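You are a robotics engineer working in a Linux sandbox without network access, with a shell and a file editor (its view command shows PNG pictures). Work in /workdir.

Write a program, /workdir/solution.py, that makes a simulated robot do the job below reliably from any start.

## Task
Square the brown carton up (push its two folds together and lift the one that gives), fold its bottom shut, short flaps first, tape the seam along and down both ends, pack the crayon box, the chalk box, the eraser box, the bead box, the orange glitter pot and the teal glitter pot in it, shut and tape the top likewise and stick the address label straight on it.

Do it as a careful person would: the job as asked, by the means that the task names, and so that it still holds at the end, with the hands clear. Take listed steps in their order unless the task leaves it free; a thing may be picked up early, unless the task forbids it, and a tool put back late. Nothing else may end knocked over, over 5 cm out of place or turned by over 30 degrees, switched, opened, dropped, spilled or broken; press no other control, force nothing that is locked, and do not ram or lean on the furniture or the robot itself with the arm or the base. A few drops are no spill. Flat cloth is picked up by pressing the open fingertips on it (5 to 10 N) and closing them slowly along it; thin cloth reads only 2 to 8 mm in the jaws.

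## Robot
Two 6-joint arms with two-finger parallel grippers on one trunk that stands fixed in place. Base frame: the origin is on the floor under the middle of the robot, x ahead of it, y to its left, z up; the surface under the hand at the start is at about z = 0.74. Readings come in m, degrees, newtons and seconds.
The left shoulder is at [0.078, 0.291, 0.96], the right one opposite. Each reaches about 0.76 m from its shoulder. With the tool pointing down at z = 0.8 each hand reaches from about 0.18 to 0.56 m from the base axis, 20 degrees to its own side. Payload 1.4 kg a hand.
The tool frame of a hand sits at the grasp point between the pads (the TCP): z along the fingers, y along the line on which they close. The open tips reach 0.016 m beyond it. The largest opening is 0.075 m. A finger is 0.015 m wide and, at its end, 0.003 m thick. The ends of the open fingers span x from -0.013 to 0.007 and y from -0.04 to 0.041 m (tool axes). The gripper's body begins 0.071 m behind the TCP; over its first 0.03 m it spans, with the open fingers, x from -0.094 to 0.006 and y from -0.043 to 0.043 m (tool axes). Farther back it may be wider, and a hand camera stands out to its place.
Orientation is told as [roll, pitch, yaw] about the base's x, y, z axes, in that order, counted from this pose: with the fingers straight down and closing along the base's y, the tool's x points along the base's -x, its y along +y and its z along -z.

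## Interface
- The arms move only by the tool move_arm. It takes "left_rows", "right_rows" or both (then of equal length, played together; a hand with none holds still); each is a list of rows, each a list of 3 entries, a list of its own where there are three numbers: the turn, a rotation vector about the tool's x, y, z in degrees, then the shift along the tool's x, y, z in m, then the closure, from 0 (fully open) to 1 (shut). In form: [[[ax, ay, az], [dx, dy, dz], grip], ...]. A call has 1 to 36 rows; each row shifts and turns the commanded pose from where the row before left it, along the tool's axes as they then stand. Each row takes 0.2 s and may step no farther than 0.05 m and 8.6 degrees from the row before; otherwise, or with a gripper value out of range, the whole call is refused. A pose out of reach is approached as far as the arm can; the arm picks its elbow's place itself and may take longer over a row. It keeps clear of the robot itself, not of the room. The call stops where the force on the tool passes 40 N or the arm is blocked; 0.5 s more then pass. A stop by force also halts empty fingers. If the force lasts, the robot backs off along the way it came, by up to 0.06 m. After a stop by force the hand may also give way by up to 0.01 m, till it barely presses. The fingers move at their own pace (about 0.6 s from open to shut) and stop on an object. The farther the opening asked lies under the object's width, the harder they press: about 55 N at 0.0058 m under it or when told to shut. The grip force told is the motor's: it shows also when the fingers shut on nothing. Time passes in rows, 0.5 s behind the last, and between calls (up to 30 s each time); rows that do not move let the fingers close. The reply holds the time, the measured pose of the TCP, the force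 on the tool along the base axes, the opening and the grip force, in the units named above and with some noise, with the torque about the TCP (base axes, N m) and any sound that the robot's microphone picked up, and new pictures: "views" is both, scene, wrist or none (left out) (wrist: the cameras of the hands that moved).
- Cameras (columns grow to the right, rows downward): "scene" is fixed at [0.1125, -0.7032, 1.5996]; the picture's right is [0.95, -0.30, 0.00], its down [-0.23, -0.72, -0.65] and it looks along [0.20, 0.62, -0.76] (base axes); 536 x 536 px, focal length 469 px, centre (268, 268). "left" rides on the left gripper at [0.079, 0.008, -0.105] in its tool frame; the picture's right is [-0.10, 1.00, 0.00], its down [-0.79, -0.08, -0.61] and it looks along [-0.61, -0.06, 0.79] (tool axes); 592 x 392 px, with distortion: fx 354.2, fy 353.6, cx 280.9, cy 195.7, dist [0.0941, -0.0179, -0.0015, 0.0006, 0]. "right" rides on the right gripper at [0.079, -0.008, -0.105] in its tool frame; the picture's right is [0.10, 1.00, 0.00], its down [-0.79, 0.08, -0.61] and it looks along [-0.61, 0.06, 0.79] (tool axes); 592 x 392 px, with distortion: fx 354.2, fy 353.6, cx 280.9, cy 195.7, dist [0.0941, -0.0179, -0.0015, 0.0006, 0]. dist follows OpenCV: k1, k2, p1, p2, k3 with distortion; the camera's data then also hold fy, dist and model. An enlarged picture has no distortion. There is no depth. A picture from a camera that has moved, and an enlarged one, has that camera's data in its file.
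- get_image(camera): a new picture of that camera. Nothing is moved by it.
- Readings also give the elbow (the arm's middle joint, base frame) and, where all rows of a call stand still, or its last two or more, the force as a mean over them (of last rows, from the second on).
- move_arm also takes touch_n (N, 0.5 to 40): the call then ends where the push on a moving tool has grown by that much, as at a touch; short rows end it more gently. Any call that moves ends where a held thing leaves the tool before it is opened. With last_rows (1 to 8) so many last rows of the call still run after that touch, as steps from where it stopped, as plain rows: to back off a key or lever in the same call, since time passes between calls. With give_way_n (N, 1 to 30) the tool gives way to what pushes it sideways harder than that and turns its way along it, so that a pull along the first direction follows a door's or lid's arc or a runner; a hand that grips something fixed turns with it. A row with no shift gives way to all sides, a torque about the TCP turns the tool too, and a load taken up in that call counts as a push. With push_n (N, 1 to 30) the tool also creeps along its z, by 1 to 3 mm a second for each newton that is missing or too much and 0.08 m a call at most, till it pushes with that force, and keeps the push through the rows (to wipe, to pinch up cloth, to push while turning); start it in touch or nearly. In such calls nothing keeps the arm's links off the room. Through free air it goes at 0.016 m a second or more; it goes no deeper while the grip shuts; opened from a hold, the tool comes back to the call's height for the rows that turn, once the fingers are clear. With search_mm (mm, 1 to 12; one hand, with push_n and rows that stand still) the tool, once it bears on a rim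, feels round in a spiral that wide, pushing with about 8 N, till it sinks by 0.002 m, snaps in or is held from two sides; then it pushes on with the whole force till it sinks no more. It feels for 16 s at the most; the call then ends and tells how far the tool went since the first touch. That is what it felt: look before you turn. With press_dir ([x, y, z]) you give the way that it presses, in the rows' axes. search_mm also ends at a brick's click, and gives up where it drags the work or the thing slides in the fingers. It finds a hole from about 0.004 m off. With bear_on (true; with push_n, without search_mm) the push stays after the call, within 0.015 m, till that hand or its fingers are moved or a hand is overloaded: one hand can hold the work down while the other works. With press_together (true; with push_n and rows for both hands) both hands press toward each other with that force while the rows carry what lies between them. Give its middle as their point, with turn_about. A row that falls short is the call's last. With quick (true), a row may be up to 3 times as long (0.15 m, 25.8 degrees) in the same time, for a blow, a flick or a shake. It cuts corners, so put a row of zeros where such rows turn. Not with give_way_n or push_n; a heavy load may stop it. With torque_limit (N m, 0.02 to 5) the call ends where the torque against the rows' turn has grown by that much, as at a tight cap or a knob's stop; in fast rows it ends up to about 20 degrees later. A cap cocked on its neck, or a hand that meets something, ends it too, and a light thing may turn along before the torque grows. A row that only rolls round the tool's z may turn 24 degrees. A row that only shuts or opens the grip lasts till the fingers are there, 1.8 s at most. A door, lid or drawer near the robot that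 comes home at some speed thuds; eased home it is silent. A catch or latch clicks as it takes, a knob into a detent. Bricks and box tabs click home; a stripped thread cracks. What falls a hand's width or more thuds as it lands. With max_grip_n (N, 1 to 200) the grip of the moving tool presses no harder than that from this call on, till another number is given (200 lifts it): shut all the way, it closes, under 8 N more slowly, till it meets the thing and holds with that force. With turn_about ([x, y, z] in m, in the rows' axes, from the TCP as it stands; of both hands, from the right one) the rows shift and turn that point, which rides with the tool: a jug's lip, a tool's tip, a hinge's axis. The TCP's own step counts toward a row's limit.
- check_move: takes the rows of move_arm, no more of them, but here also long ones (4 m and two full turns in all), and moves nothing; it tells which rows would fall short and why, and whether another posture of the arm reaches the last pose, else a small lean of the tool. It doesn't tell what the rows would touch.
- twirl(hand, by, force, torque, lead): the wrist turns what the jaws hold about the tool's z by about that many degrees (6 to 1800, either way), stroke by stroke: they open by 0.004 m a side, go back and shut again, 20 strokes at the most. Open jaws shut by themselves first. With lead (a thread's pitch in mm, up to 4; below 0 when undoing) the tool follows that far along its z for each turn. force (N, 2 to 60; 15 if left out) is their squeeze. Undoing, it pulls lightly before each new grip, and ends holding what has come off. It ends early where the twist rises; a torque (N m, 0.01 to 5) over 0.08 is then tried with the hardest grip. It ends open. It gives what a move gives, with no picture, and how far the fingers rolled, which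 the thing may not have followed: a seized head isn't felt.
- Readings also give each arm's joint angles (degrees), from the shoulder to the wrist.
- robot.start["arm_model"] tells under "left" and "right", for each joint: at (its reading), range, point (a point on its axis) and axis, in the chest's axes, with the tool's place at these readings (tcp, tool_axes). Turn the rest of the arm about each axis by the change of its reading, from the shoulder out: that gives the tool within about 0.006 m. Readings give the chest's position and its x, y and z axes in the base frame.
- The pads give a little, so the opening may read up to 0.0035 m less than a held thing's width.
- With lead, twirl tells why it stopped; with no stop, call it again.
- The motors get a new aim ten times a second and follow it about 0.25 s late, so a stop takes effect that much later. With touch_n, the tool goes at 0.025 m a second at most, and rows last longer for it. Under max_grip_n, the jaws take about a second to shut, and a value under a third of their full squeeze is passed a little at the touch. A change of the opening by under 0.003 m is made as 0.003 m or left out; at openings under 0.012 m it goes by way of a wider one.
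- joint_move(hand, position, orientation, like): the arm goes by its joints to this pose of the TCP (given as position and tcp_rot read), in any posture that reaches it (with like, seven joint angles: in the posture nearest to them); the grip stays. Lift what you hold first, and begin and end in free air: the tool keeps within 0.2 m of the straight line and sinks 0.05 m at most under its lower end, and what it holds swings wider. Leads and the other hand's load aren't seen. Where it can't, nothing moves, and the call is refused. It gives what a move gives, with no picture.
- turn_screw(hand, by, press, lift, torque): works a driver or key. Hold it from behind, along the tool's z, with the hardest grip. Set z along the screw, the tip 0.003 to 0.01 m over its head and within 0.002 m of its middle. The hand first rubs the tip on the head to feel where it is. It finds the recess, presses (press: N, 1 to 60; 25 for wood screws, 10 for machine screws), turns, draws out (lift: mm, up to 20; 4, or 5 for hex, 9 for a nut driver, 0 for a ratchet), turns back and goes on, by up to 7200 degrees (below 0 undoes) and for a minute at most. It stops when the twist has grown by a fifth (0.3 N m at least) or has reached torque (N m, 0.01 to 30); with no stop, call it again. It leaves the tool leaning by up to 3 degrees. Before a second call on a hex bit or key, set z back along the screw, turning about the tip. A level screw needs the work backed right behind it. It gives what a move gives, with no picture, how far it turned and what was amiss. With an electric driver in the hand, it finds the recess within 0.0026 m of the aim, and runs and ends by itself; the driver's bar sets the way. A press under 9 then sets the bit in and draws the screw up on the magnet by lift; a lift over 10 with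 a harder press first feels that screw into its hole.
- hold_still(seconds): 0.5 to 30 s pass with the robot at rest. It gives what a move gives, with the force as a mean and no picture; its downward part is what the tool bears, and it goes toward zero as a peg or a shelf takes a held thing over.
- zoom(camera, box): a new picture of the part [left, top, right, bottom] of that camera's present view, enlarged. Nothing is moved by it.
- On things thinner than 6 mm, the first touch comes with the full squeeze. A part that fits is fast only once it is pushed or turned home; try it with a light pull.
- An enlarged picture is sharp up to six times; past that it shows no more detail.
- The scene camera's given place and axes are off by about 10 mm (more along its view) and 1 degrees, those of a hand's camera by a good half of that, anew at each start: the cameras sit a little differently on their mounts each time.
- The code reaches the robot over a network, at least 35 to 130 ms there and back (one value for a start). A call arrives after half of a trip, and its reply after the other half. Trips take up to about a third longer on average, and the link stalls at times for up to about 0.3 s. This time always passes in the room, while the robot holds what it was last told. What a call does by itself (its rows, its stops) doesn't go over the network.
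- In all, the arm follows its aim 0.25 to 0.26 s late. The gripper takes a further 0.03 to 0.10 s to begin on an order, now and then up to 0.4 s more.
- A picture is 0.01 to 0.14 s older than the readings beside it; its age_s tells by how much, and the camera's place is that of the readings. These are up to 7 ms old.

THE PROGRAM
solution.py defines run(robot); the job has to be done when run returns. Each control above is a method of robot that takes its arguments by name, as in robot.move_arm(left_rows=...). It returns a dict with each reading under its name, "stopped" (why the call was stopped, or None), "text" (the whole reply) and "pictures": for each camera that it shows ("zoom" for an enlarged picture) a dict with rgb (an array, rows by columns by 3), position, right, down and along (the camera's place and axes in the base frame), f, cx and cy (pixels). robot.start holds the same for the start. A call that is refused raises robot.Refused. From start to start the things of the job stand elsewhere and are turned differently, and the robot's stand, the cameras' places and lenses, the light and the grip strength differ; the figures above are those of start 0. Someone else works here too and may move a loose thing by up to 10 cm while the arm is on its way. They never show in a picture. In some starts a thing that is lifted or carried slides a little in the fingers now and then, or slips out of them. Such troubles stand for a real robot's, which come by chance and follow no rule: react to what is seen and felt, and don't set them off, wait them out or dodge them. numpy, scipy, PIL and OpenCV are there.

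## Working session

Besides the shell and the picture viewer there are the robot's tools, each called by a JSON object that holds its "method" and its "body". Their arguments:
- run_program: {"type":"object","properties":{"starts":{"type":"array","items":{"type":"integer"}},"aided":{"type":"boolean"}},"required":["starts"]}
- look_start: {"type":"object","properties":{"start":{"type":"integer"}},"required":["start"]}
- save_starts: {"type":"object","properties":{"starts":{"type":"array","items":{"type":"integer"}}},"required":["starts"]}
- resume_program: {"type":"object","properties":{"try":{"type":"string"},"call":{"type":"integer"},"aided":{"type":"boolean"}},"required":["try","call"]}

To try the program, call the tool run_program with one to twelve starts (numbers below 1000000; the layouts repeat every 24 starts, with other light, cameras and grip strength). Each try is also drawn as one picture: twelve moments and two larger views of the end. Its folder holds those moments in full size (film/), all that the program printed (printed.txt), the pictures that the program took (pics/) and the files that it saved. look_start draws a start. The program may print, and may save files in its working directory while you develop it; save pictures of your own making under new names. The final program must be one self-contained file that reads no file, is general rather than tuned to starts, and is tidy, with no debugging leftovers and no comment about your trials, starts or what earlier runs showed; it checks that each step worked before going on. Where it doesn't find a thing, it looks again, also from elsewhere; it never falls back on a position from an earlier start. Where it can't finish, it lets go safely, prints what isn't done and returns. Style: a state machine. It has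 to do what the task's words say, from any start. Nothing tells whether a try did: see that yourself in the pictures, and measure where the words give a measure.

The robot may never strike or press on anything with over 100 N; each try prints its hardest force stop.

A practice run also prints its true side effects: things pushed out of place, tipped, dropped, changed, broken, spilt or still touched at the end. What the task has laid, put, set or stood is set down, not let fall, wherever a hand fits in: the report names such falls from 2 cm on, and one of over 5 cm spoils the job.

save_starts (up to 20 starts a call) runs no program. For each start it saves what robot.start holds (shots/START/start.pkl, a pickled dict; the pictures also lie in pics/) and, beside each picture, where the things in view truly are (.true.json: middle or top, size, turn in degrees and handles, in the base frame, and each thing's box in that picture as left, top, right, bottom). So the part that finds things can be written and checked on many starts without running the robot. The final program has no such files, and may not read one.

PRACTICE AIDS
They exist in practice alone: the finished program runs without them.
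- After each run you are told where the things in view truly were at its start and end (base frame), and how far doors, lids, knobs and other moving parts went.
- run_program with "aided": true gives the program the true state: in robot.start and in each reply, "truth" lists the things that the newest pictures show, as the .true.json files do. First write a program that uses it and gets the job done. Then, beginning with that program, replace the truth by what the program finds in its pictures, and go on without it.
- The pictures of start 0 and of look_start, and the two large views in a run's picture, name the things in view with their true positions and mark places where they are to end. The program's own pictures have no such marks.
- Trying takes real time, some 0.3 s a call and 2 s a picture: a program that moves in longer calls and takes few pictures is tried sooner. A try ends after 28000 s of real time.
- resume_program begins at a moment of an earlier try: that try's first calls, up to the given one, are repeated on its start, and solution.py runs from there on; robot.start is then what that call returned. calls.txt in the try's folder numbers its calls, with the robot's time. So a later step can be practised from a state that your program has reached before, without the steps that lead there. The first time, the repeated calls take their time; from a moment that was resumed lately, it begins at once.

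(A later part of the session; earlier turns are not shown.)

```bash
cd /workdir; cat src/d_body.py
```

```text
# ---------------------------------------------------------------- moving and looking

STAND = block(BASE, (-.16, -.44, .5), (.16, .44, .935))
MAST = block(BASE, (-.16, -.05, .8), (-.03, .05, 1.7))
CLUTTER = block(BASE, (.15, -1, .5), (1.2, 1, .80))
PARK = {"left": Pose(vec(.24, .56, .95), rot(Z, 40) @ DOWN), "right": Pose(vec(.13, -.6, .95), rot(Z, -62) @ DOWN)}
TABLE_TOP = block(BASE, (.15, -1, .5), (1.2, 1, TABLE))
HAND_ROOM, ELBOW_ROOM, FREE_AIR = .025, .018, .022
FREE = np.zeros(3)
SIGHT = unit(vec(0, -.15, 1))
ATTITUDES = np.array([pointing(toward, tilt, roll) for toward in range(-120, 121, 20) for tilt in (12, 24, 36, 48, 60, 72)
                      for roll in range(-180, 180, 30)])


def crowding(rooms, enough=18):
    """The cost of the poses on a way (last axis) that have less than enough room."""
    return (np.maximum(enough - rooms, 0) ** 2).sum(-1)


def smoothest(rooms, costs=0.0):
    """One attitude for each row of rooms, with room in each and little turning between them."""
    turns = np.degrees(np.arccos(np.clip((np.einsum("aij,bij->ab", ATTITUDES, ATTITUDES) - 1) / 2, -1, 1)))
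    total, choices = 30 * ATTITUDES[:, 2, 2], []
    for cost in crowding(rooms[:, :, None]) + costs:
        steps = total + .04 * turns ** 2
        choices.append(steps.argmin(1))
        total = steps.min(1) + cost
    chosen = [total.argmin()]
    for choice in choices[:0:-1]:
        chosen.insert(0, choice[chosen[0]])
    log("  attitudes", ints([r[c] for r, c in zip(rooms, chosen)]), ints(100 * ATTITUDES[chosen[0], :, 2]), ints(100 * ATTITUDES[chosen[-1], :, 2]))
    return ATTITUDES[chosen]


class Body:
    """Both arms and the cameras, worked in true coordinates."""

    def __init__(self, robot):
        self.robot = robot
        self.arms = {hand: Arm(hand, robot.start) for hand in HANDS}
        self.left, self.right = self.arms["left"], self.arms["right"]
        self.scene = Camera(robot.start["pictures"]["scene"])
        self.scene_error = BASE
        self.gains = {name: np.ones(3) for name in HANDS + ("scene",)}
        self.things, self.heard = {}, ""
        self.random = np.random.default_rng(1)

    def read(self, reply):
        for arm in self.arms.values():
            arm.read(reply)
        self.heard += "".join(re.findall("heard:.*", reply["text"]))
        return reply

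    def other(self, hand):
        return self.right if hand == "left" else self.left

    def play(self, paths, **options):
        """Run rows of (motor angles, grip, force) for one or both hands.

        Each joint is told a little more than wanted, to make up for its friction."""
        count = max(len(path) for path in paths.values())
        commands = {hand: [] for hand in paths}
        for hand, path in paths.items():
            arm = self.arms[hand]
            aim, lead = arm.aim, arm.lead
            for q, grip, force in list(path) + [path[-1]] * (count - len(path)):
                pushed = np.clip(lead + 4 * (q - aim), np.minimum(lead, -FRICTION), np.maximum(lead, FRICTION))
                aim, lead, bias = q, pushed, arm.bias_for(q, force)
                p, R, _, _ = chain(hand, np.clip(aim + lead + bias, LIMITS[:, 0] + .5, LIMITS[:, 1] - .5))
                commands[hand].append((Pose(p[0], R[0]), grip, aim, lead, bias, force))
        steps, origins = {hand: [] for hand in paths}, []
        for k in range(count):
            spans = {hand: (commands[hand][k - 1][0] if k else self.arms[hand].sent, commands[hand][k][0])
                     for hand in paths}
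            parts = int(max(max(norm(b.p - a.p) / .0495, norm(rotvec(a.R.T @ b.R)) / 8.5)
                            for a, b in spans.values())) + 1
            origins += [k] * parts
            for hand, (a, b) in spans.items():
                steps[hand] += [(a.toward(b, (n + 1) / parts),) + commands[hand][k][1:] for n in range(parts)]
        for first in range(0, len(origins), 36):
            stopped = self.send({hand: rows[first:first + 36] for hand, rows in steps.items()}, options)
            if stopped:
                harmless = re.search(r"row (\d+).*(the held thing left|short by 0\.00)", stopped)
                if not harmless or any(self.arms[hand].held and self.arms[hand].width < .01 for hand in paths):
                    raise Trouble(stopped[:100])
                done = origins[min(first + int(harmless[1]), len(origins)) - 1] + ("short" in harmless[2])
                if done < count:
                    self.play({hand: path[min(done, len(path) - 1):] for hand, path in paths.items()}, **options)
                return

    def send(self, steps, options):
        """One call of the robot; gives the reason if it ended early."""
        arguments = dict(options)
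        for hand, rows in steps.items():
            arm = self.arms[hand]
            arguments[hand + "_rows"] = []
            for pose, arm.grip, arm.aim, arm.lead, arm.bias, arm.force in rows:
                step = arm.sent.inverse() @ pose
                arguments[hand + "_rows"].append([rotvec(step.R).tolist(), step.p.tolist(), float(arm.grip)])
                arm.sent = pose
        reply = self.read(self.robot.move_arm(**arguments))
        stopped = reply["stopped"] or next((line for line in reply["text"].splitlines() if "out of reach" in line), None)
        if stopped:
            self.left.astray = self.right.astray = True
            for hand in steps:
                arm = self.arms[hand]
                arm.sent, arm.aim, arm.force = read_pose(reply, hand), arm.q, np.zeros(3)
                arm.lead = arm.bias = np.zeros(6)
        return stopped

    def move(self, left=None, right=None, speed=.15, spin=35, **options):
        """Take the hands through poses in straight lines, in step with each other.

        An entry is a pose, a grip, a force to press with, or a tuple of these."""
        ways = {hand: way if isinstance(way, list) else [way]
                for hand, way in (("left", left), ("right", right)) if way is not None}
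        paths = {hand: [] for hand in ways}
        now = {hand: [self.arms[hand].aimed, self.arms[hand].grip, self.arms[hand].force] for hand in ways}
        for k in range(max(len(way) for way in ways.values())):
            goals = {hand: list(now[hand]) for hand in ways}
            for hand, way in ways.items():
                entry = way[min(k, len(way) - 1)]
                for part in entry if type(entry) is tuple else [entry]:
                    goals[hand][0 if isinstance(part, Pose) else 1 + np.ndim(part)] = part
            rows = int(max(max(norm(goals[hand][0].p - now[hand][0].p) / speed,
                               norm(rotvec(now[hand][0].R.T @ goals[hand][0].R)) / spin,
                               norm(goals[hand][2] - now[hand][2]) / 12)
                           for hand in ways) * 5 - 1e-3) + 1
            for hand, (goal, grip, force) in goals.items():
                start, _, before = now[hand]
                paths[hand] += [(start.toward(goal, part), grip, before + part * (force - before))
                                for part in np.arange(1, rows + 1) / rows]
            now = goals
        self.play({hand: list(self.arms[hand].in_joints(path)) for hand, path in paths.items()}, **options)

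    def settle(self, *hands, within=.0015, tries=3):
        """In free air, work off what friction and load have left of the way."""
        for _ in range(tries):
            paths = {}
            for arm in (self.arms[hand] for hand in hands):
                pose, aimed = arm.pose, arm.aimed
                if norm(pose.p - aimed.p) + .002 * norm(rotvec(pose.R.T @ aimed.R)) > within + .001:
                    short = arm.aim - arm.q + WIND_UP * arm.strain
                    way = np.sign(short)
                    enough = np.maximum(way * arm.lead + np.abs(short), np.minimum(
                        .85 * FRICTION, way * arm.strain + 1.7 * FRICTION))
                    arm.lead = np.where(np.abs(short) > .12, way * np.minimum(enough, 4 + arm.weight), arm.lead)
                    paths[arm.hand] = [(arm.aim, arm.grip, arm.force)] * 2
            if not paths:
                return
            self.play(paths)

    def bear(self, hand, way, along=vec(1, 1, 1)):
        """Go through (pose, force) steps against something that yields, pressing harder where the hand lags along these axes."""
        more = np.zeros(3)
        for pose, force in way:
            self.move(**{hand: (pose, force + more)}, speed=.06)
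            more = more + .7 * along * self.arms[hand].wanting; arms("bear", [hand])
            more *= min(1, 5 / (norm(more) + 1e-9))

    def drag(self, lefts, rights, force):
        """Press a thing on the table with both hands and lead it through poses, pulling harder where they lag."""
        pulls = np.zeros((2, 3))
        for poses in [*zip(lefts, rights), (lefts[-1], rights[-1])]:
            self.move(*((pose, pull - force * Z) for pose, pull in zip(poses, pulls)), speed=.05, spin=20); arms("drag")
            pulls = (pulls + .5 * vec(self.left.wanting, self.right.wanting) * vec(1, 1, 0)).clip(-3, 3)

    def clamp(self, lefts, rights, force):
        """Lead a thing between the two hands' fingertips through poses, as long as it stays between them.

        They press along the line between them as it is at each step, or else the soft arms would skew."""
        span = norm(lefts[0] @ TIP - rights[0] @ TIP)
        for left, right in zip([lefts[0], *lefts], [rights[0], *rights]):
            axis = unit(self.left.tip - self.right.tip)
            self.move((left, -force * axis), (right, force * axis), speed=.05, spin=20); arms("clamp")
            if norm(self.left.tip - self.right.tip) < span - .022:
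                return

    def shut(self, hand, force=200):
        """Close the jaws with at most this force, and wait until they are at rest."""
        for _ in range(4):
            before = self.arms[hand].width
            self.move(**{hand: [1] * 3}, max_grip_n=force)
            if before - self.arms[hand].width < .001:
                return

    def wait(self, seconds):
        self.read(self.robot.hold_still(seconds=seconds))

    def clearance(self, hand, q, obstacles, partner=None, width=None, touched=()):
        """For each row of motor angles, the least distance of the arm and its load from things.

        Only the fingertips may meet what is `touched`; `partner` is the other arm's motor angles."""
        middles, radii = self.arms[hand].balls(q, width)
        gaps = [(distance_to(box, middles) - radii).min(1) for box in obstacles]
        gaps += [np.delete(distance_to(box, middles) - radii, TIP_BALLS, 1).min(1) + .004 for box in touched]
        slim = np.minimum(radii[4:], .022)
        gaps += [(distance_to(box, middles[:, 4:]) - slim).min(1) for box in (STAND, MAST)]
        own = np.linalg.norm(middles[:, 9:, None] - middles[:, None, :3], axis=-1)
        gaps.append((own - radii[9:, None] - radii[:3]).min((1, 2)) - .04)
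        if partner is not None:
            theirs, their_radii = self.other(hand).balls(partner)
            apart = np.linalg.norm(middles[:, :, None] - theirs[0], axis=-1)
            mine, other = (size + ELBOW_ROOM * (np.arange(len(size)) < 6) for size in (radii, their_radii))
            gaps.append((apart - mine[:, None] - other).min((1, 2)) - HAND_ROOM)
        return np.min(gaps, 0)

    def ease(self, hand, poses, obstacles=(), **more):
        """For a stack of poses: the room at each, in degrees or millimetres, whichever is less."""
        q = self.arms[hand].angles(poses)
        room = room_in_joints(q)
        hopeful = room > -5
        if hopeful.any():
            room[hopeful] = np.minimum(room[hopeful], 1000 * self.clearance(hand, q[hopeful], obstacles, **more) + 5)
        return room

    def easiest(self, hand, ways, obstacles=(), **more):
        """For ways of equally many poses: the least room on each."""
        poses = stack([pose for way in ways for pose in way])
        return self.ease(hand, poses, obstacles, **more).reshape(len(ways), -1).min(1)

    def rooms(self, hand, points, obstacles, touched):
        """The room for shut fingertips at each point (rows) in each attitude; `touched` has a list for each point."""
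        return np.array([self.ease(hand, tip_at(point, ATTITUDES), obstacles, width=0, touched=there)
                         for point, there in zip(points, touched)])

    def attitude(self, hand, points, obstacles, touched, partners, upright=30):
        """The tool axes with the most room for shut fingertips at these points, wherever the other arm is."""
        rooms = self.rooms(hand, points, obstacles, touched)
        chosen = np.argsort(-np.min(rooms, 0))[:250]
        rooms = [room[chosen] for room in rooms] + [
            self.ease(hand, tip_at(point, ATTITUDES[chosen]), width=0, partner=q) for q in partners for point in points[1:]]
        best = np.argmin(crowding(np.transpose(rooms)) + upright * ATTITUDES[chosen, 2, 2])
        log("  attitude", hand, ints(np.array(rooms)[:, best]), ints(100 * ATTITUDES[chosen[best], :, 2]))
        return ATTITUDES[chosen[best]]

    @property
    def outlines(self):
        """What a hand in free air keeps away from."""
        return [CLUTTER, *(getattr(thing, "hull", thing) for thing in self.things.values())]

    @property
    def surroundings(self):
        """All things but the carton."""
        return [thing for name, thing in self.things.items() if name != "carton"]

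    @property
    def solids(self):
        """The same in detail, for a hand that is in among it."""
        return [TABLE_TOP, *(part for thing in self.things.values() for part in getattr(thing, "panels", [thing]))]

    def way_out(self, hand, q, width=None):
        """Motor angles of a short straight way from these angles into free air."""
        arm, more = self.arms[hand], dict(partner=self.other(hand).q, width=width)
        if self.clearance(hand, q[None], self.outlines, **more)[0] > FREE_AIR:
            return q[None]
        pose, count = arm.pose_at(q), 1500
        mix, scatter, length = self.random.uniform((0, 0, .015), (1, 1, .2), (count, 3)).T[:, :, None]
        shift = length * unit(mix * Z - (1 - mix) * pose.R[:, 2] + .5 * scatter * self.random.normal(size=(count, 3)))
        turn = 2.5 * length * scatter * self.random.normal(size=(count, 3))

        def angles(chosen, parts):
            R = Rotation.from_rotvec((turn[chosen, None] * parts[:, None] ** 2).reshape(-1, 3)).as_matrix()
            tips = pose @ TIP + (shift[chosen, None] * parts[:, None]).reshape(-1, 3)
            return arm.angles(tip_at(tips, R @ pose.R))

        least_room = min(3.0, room_in_joints(q))
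        ends = angles(np.arange(count), np.ones(1))
        lack = np.maximum(FREE_AIR - self.clearance(hand, ends, self.outlines, **more),
                          .01 * (least_room - room_in_joints(ends))).clip(0)
        cost = length[:, 0] + .1 * np.linalg.norm(turn, axis=1) + 20 * lack
        chosen, parts = np.argsort(cost)[:160], np.linspace(0, 1, 11)
        ways = angles(chosen, parts)
        gaps = self.clearance(hand, ways, self.solids, **more).reshape(len(chosen), -1)
        wanted = np.minimum(.015, gaps[:, :1] + .25 * length[chosen] * parts)
        lack = np.maximum(wanted - gaps, .01 * (least_room - room_in_joints(ways).reshape(gaps.shape))).max(1)
        best = np.argmin(cost[chosen] + 20 * lack)
        if lack[best] > .004 or cost[chosen[best]] > .25: log("way_out", hand, "lack %.3f cost %.2f start %.3f" % (lack[best], cost[chosen[best]], gaps[0, 0]))
        return ways.reshape(len(chosen), -1, 6)[best]

    def route(self, hand, start, goal, width=None):
        """Motor angles of a way through free air: straight, or by one or two stops."""
        more = dict(obstacles=self.outlines, partner=self.other(hand).q, width=width)
        ends = np.array([start, goal])
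        at_ends = self.clearance(hand, ends, **more) - .003
        room = min(3.0, *room_in_joints(ends))

        def shortfall(stops):
            q = np.vstack([np.linspace(a, b, int(np.abs(b - a).max() / 2.5) + 2) for a, b in zip(stops, stops[1:])])
            wanted = np.minimum(.03, (at_ends + .0007 * np.abs(q[:, None] - ends).max(-1)).min(1))
            return max((wanted - self.clearance(hand, q, **more)).max(), .01 * (room - room_in_joints(q).min()))

        ways = [[start, goal]]
        for k in range(400):
            spread = vec(20, 22, 22, 25, 18, 10) * (.2 + k / 200)
            parts = [self.random.uniform(.15, .85)] if k % 2 else [.15, .85]
            lifted = spread * (self.random.normal(size=6) - vec(0, .7, .2, .3, 0, 0))
            ways.append([start] + [start + part * (goal - start) + lifted
                                   + .4 * spread * self.random.normal(size=6) for part in parts] + [goal])
        ways.sort(key=lambda stops: sum(norm((b - a) * vec(2, 2, 2, 1, 1, .5)) for a, b in zip(stops, stops[1:])))
        best, least = None, np.inf
        for k in range(1200):
            stops = ways[k] if k < len(ways) else [start, *(
                stop + 5 * self.random.normal(size=6) for stop in (best if len(best) > 2 else ways[1])[1:-1]), goal]
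            lack = shortfall(stops)
            if lack < least:
                best, least = stops, lack
            if least <= .00001 * k:
                return best
        raise Trouble(f"no free way for the {hand} arm")

    def leave(self, hand):
        """Draw the hand out from among things."""
        self.follow(hand, [(self.way_out(hand, self.arms[hand].aim), .45, self.arms[hand].grip)])

    def regain(self, hand):
        """Rows are steps from the commanded pose, which is only roughly known after a stop. So name it outright."""
        arm = self.arms[hand]
        self.leave(hand)
        turn = Rotation.from_matrix(arm.sent.R @ DOWN).as_euler("xyz", degrees=True)
        with suppress(self.robot.Refused):
            reply = self.robot.joint_move(hand=hand, position=arm.sent.p.tolist(), orientation=turn.tolist(), like=arm.joints)
            arm.astray = bool(self.read(reply)["stopped"])

    def travel(self, hand, pose, grip=None, pace=1.0):
        """Go to a pose through free air, round whatever is in the way."""
        arm = self.arms[hand]
        if arm.astray:
            self.regain(hand)
        goal = arm.angles(pose)
        if room_in_joints(goal) < -3:
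            raise Trouble(f"the {hand} arm cannot reach")
        width = None if grip is None else WIDEST * (1 - grip)
        out, into = self.way_out(hand, arm.aim), self.way_out(hand, goal, width)[::-1]
        across = self.route(hand, out[-1], into[0], None if grip is None else max(width, arm.width))
        grip = arm.grip if grip is None else grip
        self.follow(hand, [(out, .45, arm.grip), (np.array(across), pace, grip), (into, .45, grip)])

    def follow(self, hand, legs):
        """Run legs of (stops, pace, grip), straight in the motors' angles from stop to stop."""
        path = []
        for stops, pace, grip in legs:
            if len(stops) < 2:
                continue
            q = np.vstack([np.linspace(a, b, 12, endpoint=False) for a, b in zip(stops, stops[1:])] + [stops[-1]])
            p, R, _, _ = chain(hand, q)
            turns = Rotation.from_matrix(R[:-1].transpose(0, 2, 1) @ R[1:]).magnitude()
            rows = np.max([np.linalg.norm(np.diff(p, axis=0), axis=1) / .042, np.degrees(turns) / 7.5,
                           np.abs(np.diff(q, axis=0)).max(1) / 11], 0) / pace
            rows = np.r_[0, np.cumsum(rows)]
            times = np.r_[np.linspace(0, rows[-1], int(rows[-1]) + 2)[1:], rows[-1]]
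            path += [(vec(*(np.interp(t, rows, joint) for joint in q.T)), grip, FREE) for t in times]
        if path:
            self.play({hand: path})

    def approach(self, hand, pose, grip=None, back=.05):
        """Travel to where a straight run along the fingers leads to the pose."""
        self.travel(hand, drawn_back(pose, back), grip)
        self.settle(hand)

    def park(self, *hands):
        for hand in hands:
            if norm(self.arms[hand].aimed.p - PARK[hand].p) > .03:
                self.travel(hand, PARK[hand])

    def eye(self, hand):
        """The true pose of a hand's camera in the tool's axes."""
        arm = self.arms[hand]
        return Pose(arm.mount.p + arm.errors[16:19], from_rotvec(arm.errors[19:22]) @ arm.mount.R)

    def picture(self, name, box=None):
        """A picture, or an enlarged part of one, in the table's usual colours and with the camera's true pose."""
        if box is None:
            camera = Camera(self.robot.get_image(camera=name)["pictures"][name])
        else:
            camera = Camera(self.robot.zoom(camera=name, box=[int(side) for side in box])["pictures"]["zoom"])
        gains = colour_gains(camera.rgb)
        if gains is not None:
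            self.gains[name] = gains
        camera.rgb = camera.rgb * self.gains[name].astype(np.float32)
        camera.pose = self.scene_error @ camera.pose if name == "scene" else self.arms[name].pose @ self.eye(name)
        for arm in self.arms.values():
            middles, radii = arm.balls(arm.q[None])
            camera.hide(middles[0], radii)
        return camera

    def look(self, around, size=.25):
        """The scene camera's picture, enlarged round a point."""
        seen = self.scene.placed(self.scene_error @ self.scene.pose)
        rows, columns = seen.clear.shape
        half = min(seen.f[0] * size / norm(around - seen.pose.p), rows / 2 - 1)
        u, v = np.clip(seen.project(around), half, vec(columns, rows) - half - 1)
        return self.picture("scene", (u - half, v - half, u + half, v + half))

    def overview(self):
        """The scene camera's whole picture at twice its size, pieced together from four."""
        v, u = (side // 2 for side in self.scene.clear.shape)
        pieces = [[self.picture("scene", (left, top, left + u, top + v)) for left in (0, u)] for top in (0, v)]
        camera = pieces[0][0]
        camera.rgb, camera.clear = (np.vstack([np.hstack([getattr(piece, part) for piece in row]) for row in pieces])
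                                    for part in ("rgb", "clear"))
        return camera

    def viewpoint(self, hand, target, distance, R):
        """The tool pose with these axes whose camera has the target over the fingertips."""
        return Pose(target - R @ (self.eye(hand) @ (distance * SIGHT)), R)

    def lookout(self, hand, target, distance, side=Z):
        """The tool pose from which a hand's camera sees a target, from as near to one side as the arm easily gets."""
        arm, poses = self.arms[hand], self.viewpoint(hand, target, distance, ATTITUDES)
        rooms = self.ease(hand, poses, self.outlines, partner=self.other(hand).q)
        best = np.argmin(crowding(rooms[:, None], 28) + 300 * ATTITUDES @ self.eye(hand).R @ SIGHT @ unit(side)
                         + .15 * np.abs(arm.angles(poses) - arm.aim).sum(1))
        return Pose(poses.p[best], poses.R[best])

    def view(self, hand, target, distance=.28, side=Z):
        self.travel(hand, self.lookout(hand, target, distance, side), 0)
        self.wait(.5)
        return self.picture(hand)

    @property
    def idle(self):
        """The hands that neither hold nor press anything."""
        return [hand for hand, arm in self.arms.items() if arm.held is None and not arm.pinching and not arm.force.any()]

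    def unblock(self, points):
        """Park the idle hands that hide some of these points from the scene camera."""
        eye = self.scene.pose.p
        for hand in self.idle:
            middles, radii = self.arms[hand].balls(self.arms[hand].q[None])
            if (np.linalg.norm(np.cross(unit(points - eye)[:, None], middles[0] - eye), axis=-1) < radii).any(1).mean() > .08:
                self.park(hand)
```

```bash
cd /workdir; cat src/f_carton.py src/g2_flaps.py
```

```text
# ---------------------------------------------------------------- the opened carton

LONG, SHORT, FLAP, SKIN = .2135, .1535, .075, .0018
NEAR, FAR, RIGHT, LEFT = range(4)
HINGE_HEIGHT = (.0425, .0425, .0465, .0465)
HALF_WIDTH = (SHORT / 2, SHORT / 2, LONG / 2, LONG / 2)
SLIT = .0035


class Carton(namedtuple("Carton", "pose corner upper lower")):
    """The carton about its middle: x along the long walls, z toward the flaps being worked on.

    `corner` is the angle between its walls. `upper` and `lower` hold the angles of the flaps at the
    two ends (0 open, 90 shut), named as they stand for taping: the short ones NEAR and FAR, then
    the long ones RIGHT and LEFT."""

    def hinge(self, side, end=1):
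        """A flap's hinge: x points into the carton, z along the open flap."""
        across = SHORT / 2 * vec(cos(self.corner), sin(self.corner), 0)
        place, yaw = [(-LONG / 2 * X, self.corner - 90), (LONG / 2 * X, self.corner + 90),
                      (-across, 90), (across, -90)][side]
        turn = rot(Z, yaw) if end > 0 else rot(Z, yaw) @ rot(X, 180)
        return self.pose @ Pose(place + end * HINGE_HEIGHT[side] * Z, turn)

    def flap_frame(self, side, end=1, angle=None):
        angle = (self.upper if end > 0 else self.lower)[side] if angle is None else angle
        return self.hinge(side, end) @ Pose(np.zeros(3), rot(Y, angle))

    def flap(self, side, end=1, angle=None):
        half = HALF_WIDTH[side] - SLIT
        return block(self.flap_frame(side, end, angle), (-SKIN, -half, 0), (SKIN, half, FLAP))

    def flaps_up(self, but):
        """The upper flaps that still stand, but for one."""
        return [self.flap(side) for side in range(4) if side != but and self.upper[side] < 80]

    def wall(self, side):
        half = HALF_WIDTH[side]
        return block(self.hinge(side), (-SKIN, -half, -2 * HINGE_HEIGHT[side]), (SKIN, half, 0))

    @property
    def walls(self):
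        return [self.wall(side) for side in range(4)]

    @property
    def panels(self):
        return self.walls + [self.flap(side, end) for end in (1, -1) for side in range(4)]

    @property
    def hull(self):
        """The smallest box along its own axes that holds it."""
        points = self.pose.local(np.vstack([corners_of(panel) for panel in self.panels]))
        return block(self.pose, points.min(0), points.max(0))

    def on_flap(self, side, angle, radius=.055, along=0.0):
        """Where a fingertip is when it bears on the outside of an upper flap."""
        return self.flap_frame(side, 1, angle) @ vec(-.004, along, radius)

    def folded(self, sides, angle):
        return self._replace(upper=tuple(angle if side in sides else was for side, was in enumerate(self.upper)))


OPEN, SHUT = (0.0,) * 4, (90.0,) * 4


def standing(x, y, yaw, corner=90.0, upper=OPEN, lower=OPEN):
    """The carton standing on its lower flaps, open or shut."""
    height = HINGE_HEIGHT[LEFT] + (FLAP if lower == OPEN else SKIN)
    return Carton(level(x, y, TABLE + height, yaw), corner, upper, lower)


# ---------------------------------------------------------------- folding flaps
#
# The empty carton is so light that a push from the side tips or drags it. So a flap is either pinched
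# and turned, or pressed from above with the slanted edge of the shut fingers (the claw).

Key = namedtuple("Key", "angle lean width radius centred", defaults=(False,))
TOE, BALL, ARCH, HEEL = vec((-.0105, 0, .016), (-.025, 0, -.012), (-.064, 0, -.043), (-.091, 0, -.052))
SPAN, PINNED = (.07, -62, 1), 75
STANCES = [(y / 1000, skew, swing) for y in range(-20, 21, 5) for skew in range(0, 25, 3) for swing in range(-15, 11, 5)]


def astride(carton, side, hold, key):
    """The tool pose whose outer fingertip lies on a flap at the key's angle, or whose jaws are centred on it.

    A hold is the place along the hinge, the hand's skew along the hinge and which way round it is."""
    along, skew, flip = hold
    R = carton.flap_frame(side, 1, key.lean).R
    point = carton.flap_frame(side, 1, key.angle) @ vec(-SKIN, along, key.radius)
    return tip_at(point + R[:, 0] * (SKIN if key.centred else max(key.width / 2, SKIN)),
                  R @ axes(vec(0, sin(skew), -cos(skew)), y=flip * X))


def holds(low, high):
    return [(along / 100, skew, flip) for along in range(low, high + 1) for skew in range(-64, 65, 4) for flip in (1, -1)]


def clear_of(angle, width=.045):
    return Key(angle, angle, width, .09, True)


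def pinch_keys(start, *angles, radius=.045):
    return [clear_of(start), Key(start, start, .045, radius, True)] + [Key(a, a, 0, radius) for a in angles]


def best_hold(body, hand, side, keys, cartons, options, partners=(None,)):
    """The hold with the most room for all keys, and its poses. The last carton and partner go on to the end."""
    cartons, partners = (list(given) + [given[-1]] * len(keys) for given in (cartons, partners))
    rooms = np.transpose([body.ease(hand, stack([astride(carton, side, hold, key) for hold in options]),
                                    [TABLE_TOP] + carton.flaps_up(side), width=key.width, partner=partner)
                          for key, carton, partner in zip(keys, cartons, partners)])
    best = np.argmin(crowding(rooms) + [.2 * abs(skew) + 200 * abs(along) for along, skew, _ in options])
    log("  hold", hand, "NFRL"[side], options[best], ints(rooms[best]))
    return options[best], [astride(carton, side, options[best], key) for key, carton in zip(keys, cartons)]


def claw(carton, side, stance, angle, radius, part, tilt):
    """The tool pose that lays a part of the claw on a short flap, the toe toward the near end."""
    y, skew, swing = stance
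    point = carton.flap_frame(side, 1, angle) @ vec(-SKIN, 0, radius) + y * carton.pose.R[:, 1]
    skew = skew + 170 * max(point[2] - carton.hinge(side).p[2], 0) + .25 * (40 - tilt)
    R = carton.pose.R @ rot(Z, swing) @ rot(X, skew) @ pointing(180, tilt, 180)
    return Pose(point - R @ part, R)


def far_keys(start, *ends):
    return ([(start, FLAP + .02, ARCH, 40)] + [(a, FLAP, ARCH, 40) for a in np.linspace(start, max(68, start + 6), 4)]
            + [(angle, radius, HEEL, 40) for angle, radius in ends])


def near_keys(start):
    return ([(start, FLAP + .02, BALL, 30)] + [(a, FLAP, BALL, 30) for a in np.linspace(start, max(45, start + 6), 4)]
            + [(max(62, start + 12), .05, TOE, 30), (74, .052, TOE, 27), (83, .052, TOE, 24)])


def best_stance(body, carton, side, keys, obstacles, liking=lambda stance: 0):
    ways = [[claw(carton, side, stance, *key) for key in keys] for stance in STANCES]
    rooms = body.ease("right", stack([pose for way in ways for pose in way]), obstacles, width=0).reshape(len(ways), -1)
    best = np.argmin(crowding(rooms) + [liking(o) + .5 * o[1] + .3 * abs(o[2]) for o in STANCES])
    log("  stance", "NF"[side], STANCES[best], ints(rooms[best]))
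    return STANCES[best], ways[best]


def press_flap(body, carton, side, keys, way):
    """Lead the claw from above a short flap down onto it, mostly downward so that the table holds the carton."""
    def force(angle, radius, part, _):
        lean = np.interp(angle, (60, 92), (13, 5)) if part is TOE else np.clip(90 - angle, 0, 15)
        size = (.003 * angle + .06) / radius if part is TOE else min(3 / sin(max(angle, 0) + lean), 7)
        return size * (sin(lean) * carton.hinge(side).R[:, 0] - cos(lean) * Z)

    body.right.presses_at = (BALL + 2 * TOE) / 3 if side == NEAR else ARCH
    body.approach("right", way[0], 1, 0)
    body.move(right=way[1], speed=.06)
    body.bear("right", [(pose, force(*key)) for pose, key in zip(way[2:], keys[2:])], vec(.15, .15, 1))


def lean_far_flap(body, carton, shapes=()):
    """Pinch the far flap and lean it in.

    With shapes, the left hand pinches the left flap, and both hands first lead the tube through these."""
    count, cartons = len(shapes), [carton, carton, *shapes]
    keys = pinch_keys(carton.upper[FAR], *[0] * count, 25, 55) + [Key(28, 28, .045, .045, True), clear_of(28)]
    _, right = best_hold(body, "right", FAR, keys, cartons, holds(-4, 4))
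    body.approach("right", right[0], closure(.045), 0)
    body.move(right=[right[1], 1, 1, 1, 1], speed=.08)
    if shapes:
        partners = body.right.angles(stack([right[1], *right[1:]]))
        keys = pinch_keys(carton.upper[LEFT], *[0] * (count + 3), radius=.057) + [clear_of(0)]
        _, left = best_hold(body, "left", LEFT, keys, cartons, holds(-9, -5), partners)
        body.approach("left", left[0], closure(.045), 0)
        body.move(left=[left[1], 1, 1, 1, 1], speed=.08); dbg("both")
        body.move(left[2:2 + count], right[2:2 + count], speed=.06, spin=20); dbg("squared")
    body.move(right=[(right[-4], -1.5 * Z), right[-3], (right[-2], FREE)] + [closure(.045)] * 3 + [right[-1]], speed=.08, spin=30)
    if shapes:
        body.move(left=[closure(.045)] * 3 + [left[-1]], speed=.08)


def truing_shapes(carton, goal):
    """The tube on its way to the goal: sheared beyond square, the more the more it has sprung back, and then square."""
    beyond = np.clip(90 + 2.2 * (90 - carton.corner), 60, 126)
    opening = [goal._replace(pose=carton.pose.toward(goal.pose, part), corner=carton.corner + part * (90 - carton.corner))
               for part in (1 / 3, 2 / 3)]
    return opening + [goal._replace(pose=goal.pose.turned(rot(Z, .7 * (90 - corner)), goal.pose.p), corner=corner)
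                      for corner in (90, (90 + beyond) / 2, beyond, (90 + beyond) / 2, 90)]


def crease_far_flap(body, carton):
    """Bend the far flap so far in that it stays between the long ones and keeps the tube square."""
    keys = far_keys(carton.upper[FAR], (90, .05), (108, .05))
    stance, way = best_stance(body, carton, FAR, keys, carton.flaps_up(FAR))
    press_flap(body, carton, FAR, keys, way)
    body.move(right=[(claw(carton, FAR, stance, 75, .05, HEEL, 40), FREE), way[2], way[0]], speed=.1)


def spanning(carton, start):
    """Poses and forces of open jaws that press the right flap down from this angle and end on both long flaps."""
    keys = (start - 10, .06, 0), (start + 8, .06, 2), (start / 2 + 45, .058, 4), (78, .054, 4), (90, .05, 4)
    return [(astride(carton, RIGHT, SPAN, Key(angle, 0, .07, radius)), force * carton.flap_frame(RIGHT, 1, angle).R[:, 0])
            for angle, radius, force in keys]


def hold_shut(body, eyes, carton):
    """Press the right flap down and hold both long flaps with the left hand's open jaws."""
    for _ in range(3):
        body.approach("left", spanning(carton, 30)[0][0].shifted(.025 * Z), closure(.07), 0)
        carton = eyes.glance(carton, "left", bend=(0, 0, 10, 0))
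        way = spanning(carton, np.clip(carton.upper[RIGHT], 20, 45))
        body.move(left=[*way, -14 * Z], speed=.06); dbg("both")
        if norm(body.left.lag) < .02 and body.left.lag[2] < .012:
            body.things["carton"] = carton._replace(upper=SHUT)
            return body.things["carton"]
        body.move(left=[(pose, FREE) for pose, _ in way[::-2]] + [way[0][0].shifted(.025 * Z)], speed=.1)
    raise Trouble("the last flap does not go down")


class Folding:
    """The plan for shutting the upper flaps, and its steps."""

    def __init__(self, body, eyes, carton):
        self.body, self.eyes, self.carton = body, eyes, carton
        shorts_down, one_down = self.shut(NEAR, FAR), self.shut(NEAR, FAR, LEFT)
        longs = [carton.flap(LEFT), carton.flap(RIGHT)]
        self.foot_keys = far_keys(min(carton.upper[FAR], 56), (90, .046), (96, .045), (97, .052))
        stance, self.foot = best_stance(body, carton, FAR, self.foot_keys, longs, lambda o: 4000 * o[0] - 2 * o[2])
        self.lift = [claw(carton, FAR, stance, *key, 40)
                     for key in ((80, .05, HEEL), (45, FLAP, ARCH), (25, FLAP + .035, ARCH))]
        self.toe_keys = near_keys(min(carton.upper[NEAR], 50))
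        _, self.toe = best_stance(body, carton, NEAR, self.toe_keys, longs, lambda o: 4000 * o[0])
        q = body.right.angles(stack([self.toe[-1], self.foot[-1], self.lift[-1]]))

        start = min(carton.upper[LEFT], 52)
        keys = pinch_keys(start, *np.maximum((15, 33, 52, PINNED), start)) + [clear_of(PINNED, .02)]
        hold, self.turn = best_hold(body, "left", LEFT, keys, [shorts_down], holds(-9, -7), q[[0, 1, 1, 1, 2]])
        self.fork = [astride(carton, LEFT, (along,) + hold[1:], Key(0, 0, .035, radius, True))
                     for along, radius in ((-.078, .05), (-.07, .012), (-.068, -.006))]

        start = min(carton.upper[RIGHT], 45)
        keys = pinch_keys(start, *np.maximum((20, 45, 68), start)) + [Key(38, 38, .03, .045, True), clear_of(38)]
        _, self.lean = best_hold(body, "left", RIGHT, keys, [one_down], [(.08, skew, 1) for skew in (-64, -60, -56)])
        span = [pose for pose, _ in spanning(carton, 30)]
        partners = body.left.angles(stack([*self.turn[5:], *self.lean[::2], span[0].shifted(.025 * Z), span[0], span[-1]]))
        pin = [carton.on_flap(LEFT, angle, radius, .06) for angle, radius in ((PINNED, .052), (90, .048))]
        R = body.attitude("right", [pin[0] + .03 * Z, *pin], [carton.flap(RIGHT), carton.flap(RIGHT, 1, 45)],
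                          [[carton.flap(LEFT, 1, angle)] for angle in (PINNED - 9, PINNED - 5, 90)], partners, upright=600)
        self.pin = [tip_at(point, R) for point in pin]

    def shut(self, *sides):
        return self.carton.folded(sides, 90)

    def follow(self, guess, **doubt):
        """See where the carton has slid to, and take the plan along."""
        pose = self.eyes.glance(guess, "left", **doubt).pose
        shift, self.carton = pose @ self.carton.pose.inverse(), self.carton._replace(pose=pose)
        for poses in (self.foot, self.turn, self.fork, self.lean, self.pin):
            poses[:] = [shift @ pose for pose in poses]

    def short_flaps(self):
        """The right claw folds the near flap, a left finger takes it over, and the claw then stands on both."""
        body = self.body
        press_flap(body, self.carton, NEAR, self.toe_keys, self.toe); dbg("near")
        body.things["carton"] = self.shut(NEAR)
        body.approach("left", self.turn[0], closure(.035), 0)
        self.follow(self.shut(NEAR), bend=(10, 0, 0, 4))
        body.move([self.fork[0], (self.fork[1], -1 * Z), (self.fork[2], -5 * Z)], speed=.06); dbg("fork")
        body.move(right=[(self.toe[-2].shifted(.012 * Z), FREE), self.toe[3]], speed=.1); dbg("off")
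        press_flap(body, self.carton, FAR, self.foot_keys[:-1], self.foot[:-1]); dbg("toe")
        body.right.presses_at = (TOE + HEEL) / 2
        body.move((self.turn[1], FREE), (self.foot[-1], -5 * Z), speed=.08); dbg("foot")
        if body.right.lag[2] > .014:
            raise Trouble("the short flaps do not go down")
        self.follow(self.shut(NEAR, FAR), bend=(0, 0, 0, 4))

    def left_flap(self):
        """The left hand turns the left flap over the short ones, and a right fingertip pins it."""
        body, footed = self.body, self.body.right.force.any()
        if not footed:
            body.approach("left", self.turn[0], closure(.035), 0)
        body.move(left=[self.turn[1], 1, 1, 1, 1, self.turn[2], (self.turn[3], -2 * Z)], speed=.05, spin=25)
        if not body.left.pinching:
            raise Trouble("the left flap is not between the jaws")
        if footed:
            body.move(right=[(pose, FREE) for pose in self.lift], speed=.08, spin=25)
        body.bear("left", [(pose, -3 * Z) for pose in self.turn[4:6]]); dbg("68")
        if norm(body.left.lag) > .018:
            raise Trouble("the left flap does not turn")
        body.things["carton"] = self.shut(NEAR, FAR).folded([LEFT], PINNED)
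        body.right.presses_at = TIP
        body.approach("right", self.pin[0].shifted(.03 * Z), 1, 0); arms("above")
        body.move(right=(self.pin[0], -5 * Z), speed=.06); dbg("on")
        body.move(left=[(closure(.02), FREE)] * 2 + [self.turn[6], drawn_back(self.turn[6], .02)], speed=.08); dbg("out")
        body.move(right=(self.pin[1], -6 * Z), speed=.04); arms("flat")
        body.move(right=-12 * Z); dbg("pinned")
        body.things["carton"] = self.shut(NEAR, FAR, LEFT)
        if abs(body.right.lag[2]) > .012:
            raise Trouble("the left flap does not go down")

    def right_flap(self):
        """The left hand leans the right flap in, presses it down and holds both long flaps with its open jaws."""
        body, lean = self.body, self.lean
        body.approach("left", lean[0].shifted(.015 * Z), closure(.045), 0)
        self.follow(self.shut(NEAR, FAR, LEFT), bend=(0, 0, 5, 0))
        if norm(body.right.tip - self.pin[1] @ TIP) > .028:
            raise Trouble("the left flap has slipped from under the finger")
        body.move(left=[*lean[:2], 1, 1, 1, 1, *lean[2:6], *[closure(.045)] * 3, lean[6]], speed=.08, spin=30); dbg("leaned")
        body.things["carton"] = self.shut(NEAR, FAR, LEFT).folded([RIGHT], 32)
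        carton = hold_shut(body, self.eyes, body.things["carton"])
        body.move(right=[FREE, body.right.aimed.shifted(.04 * Z)], speed=.1)
        return carton
```

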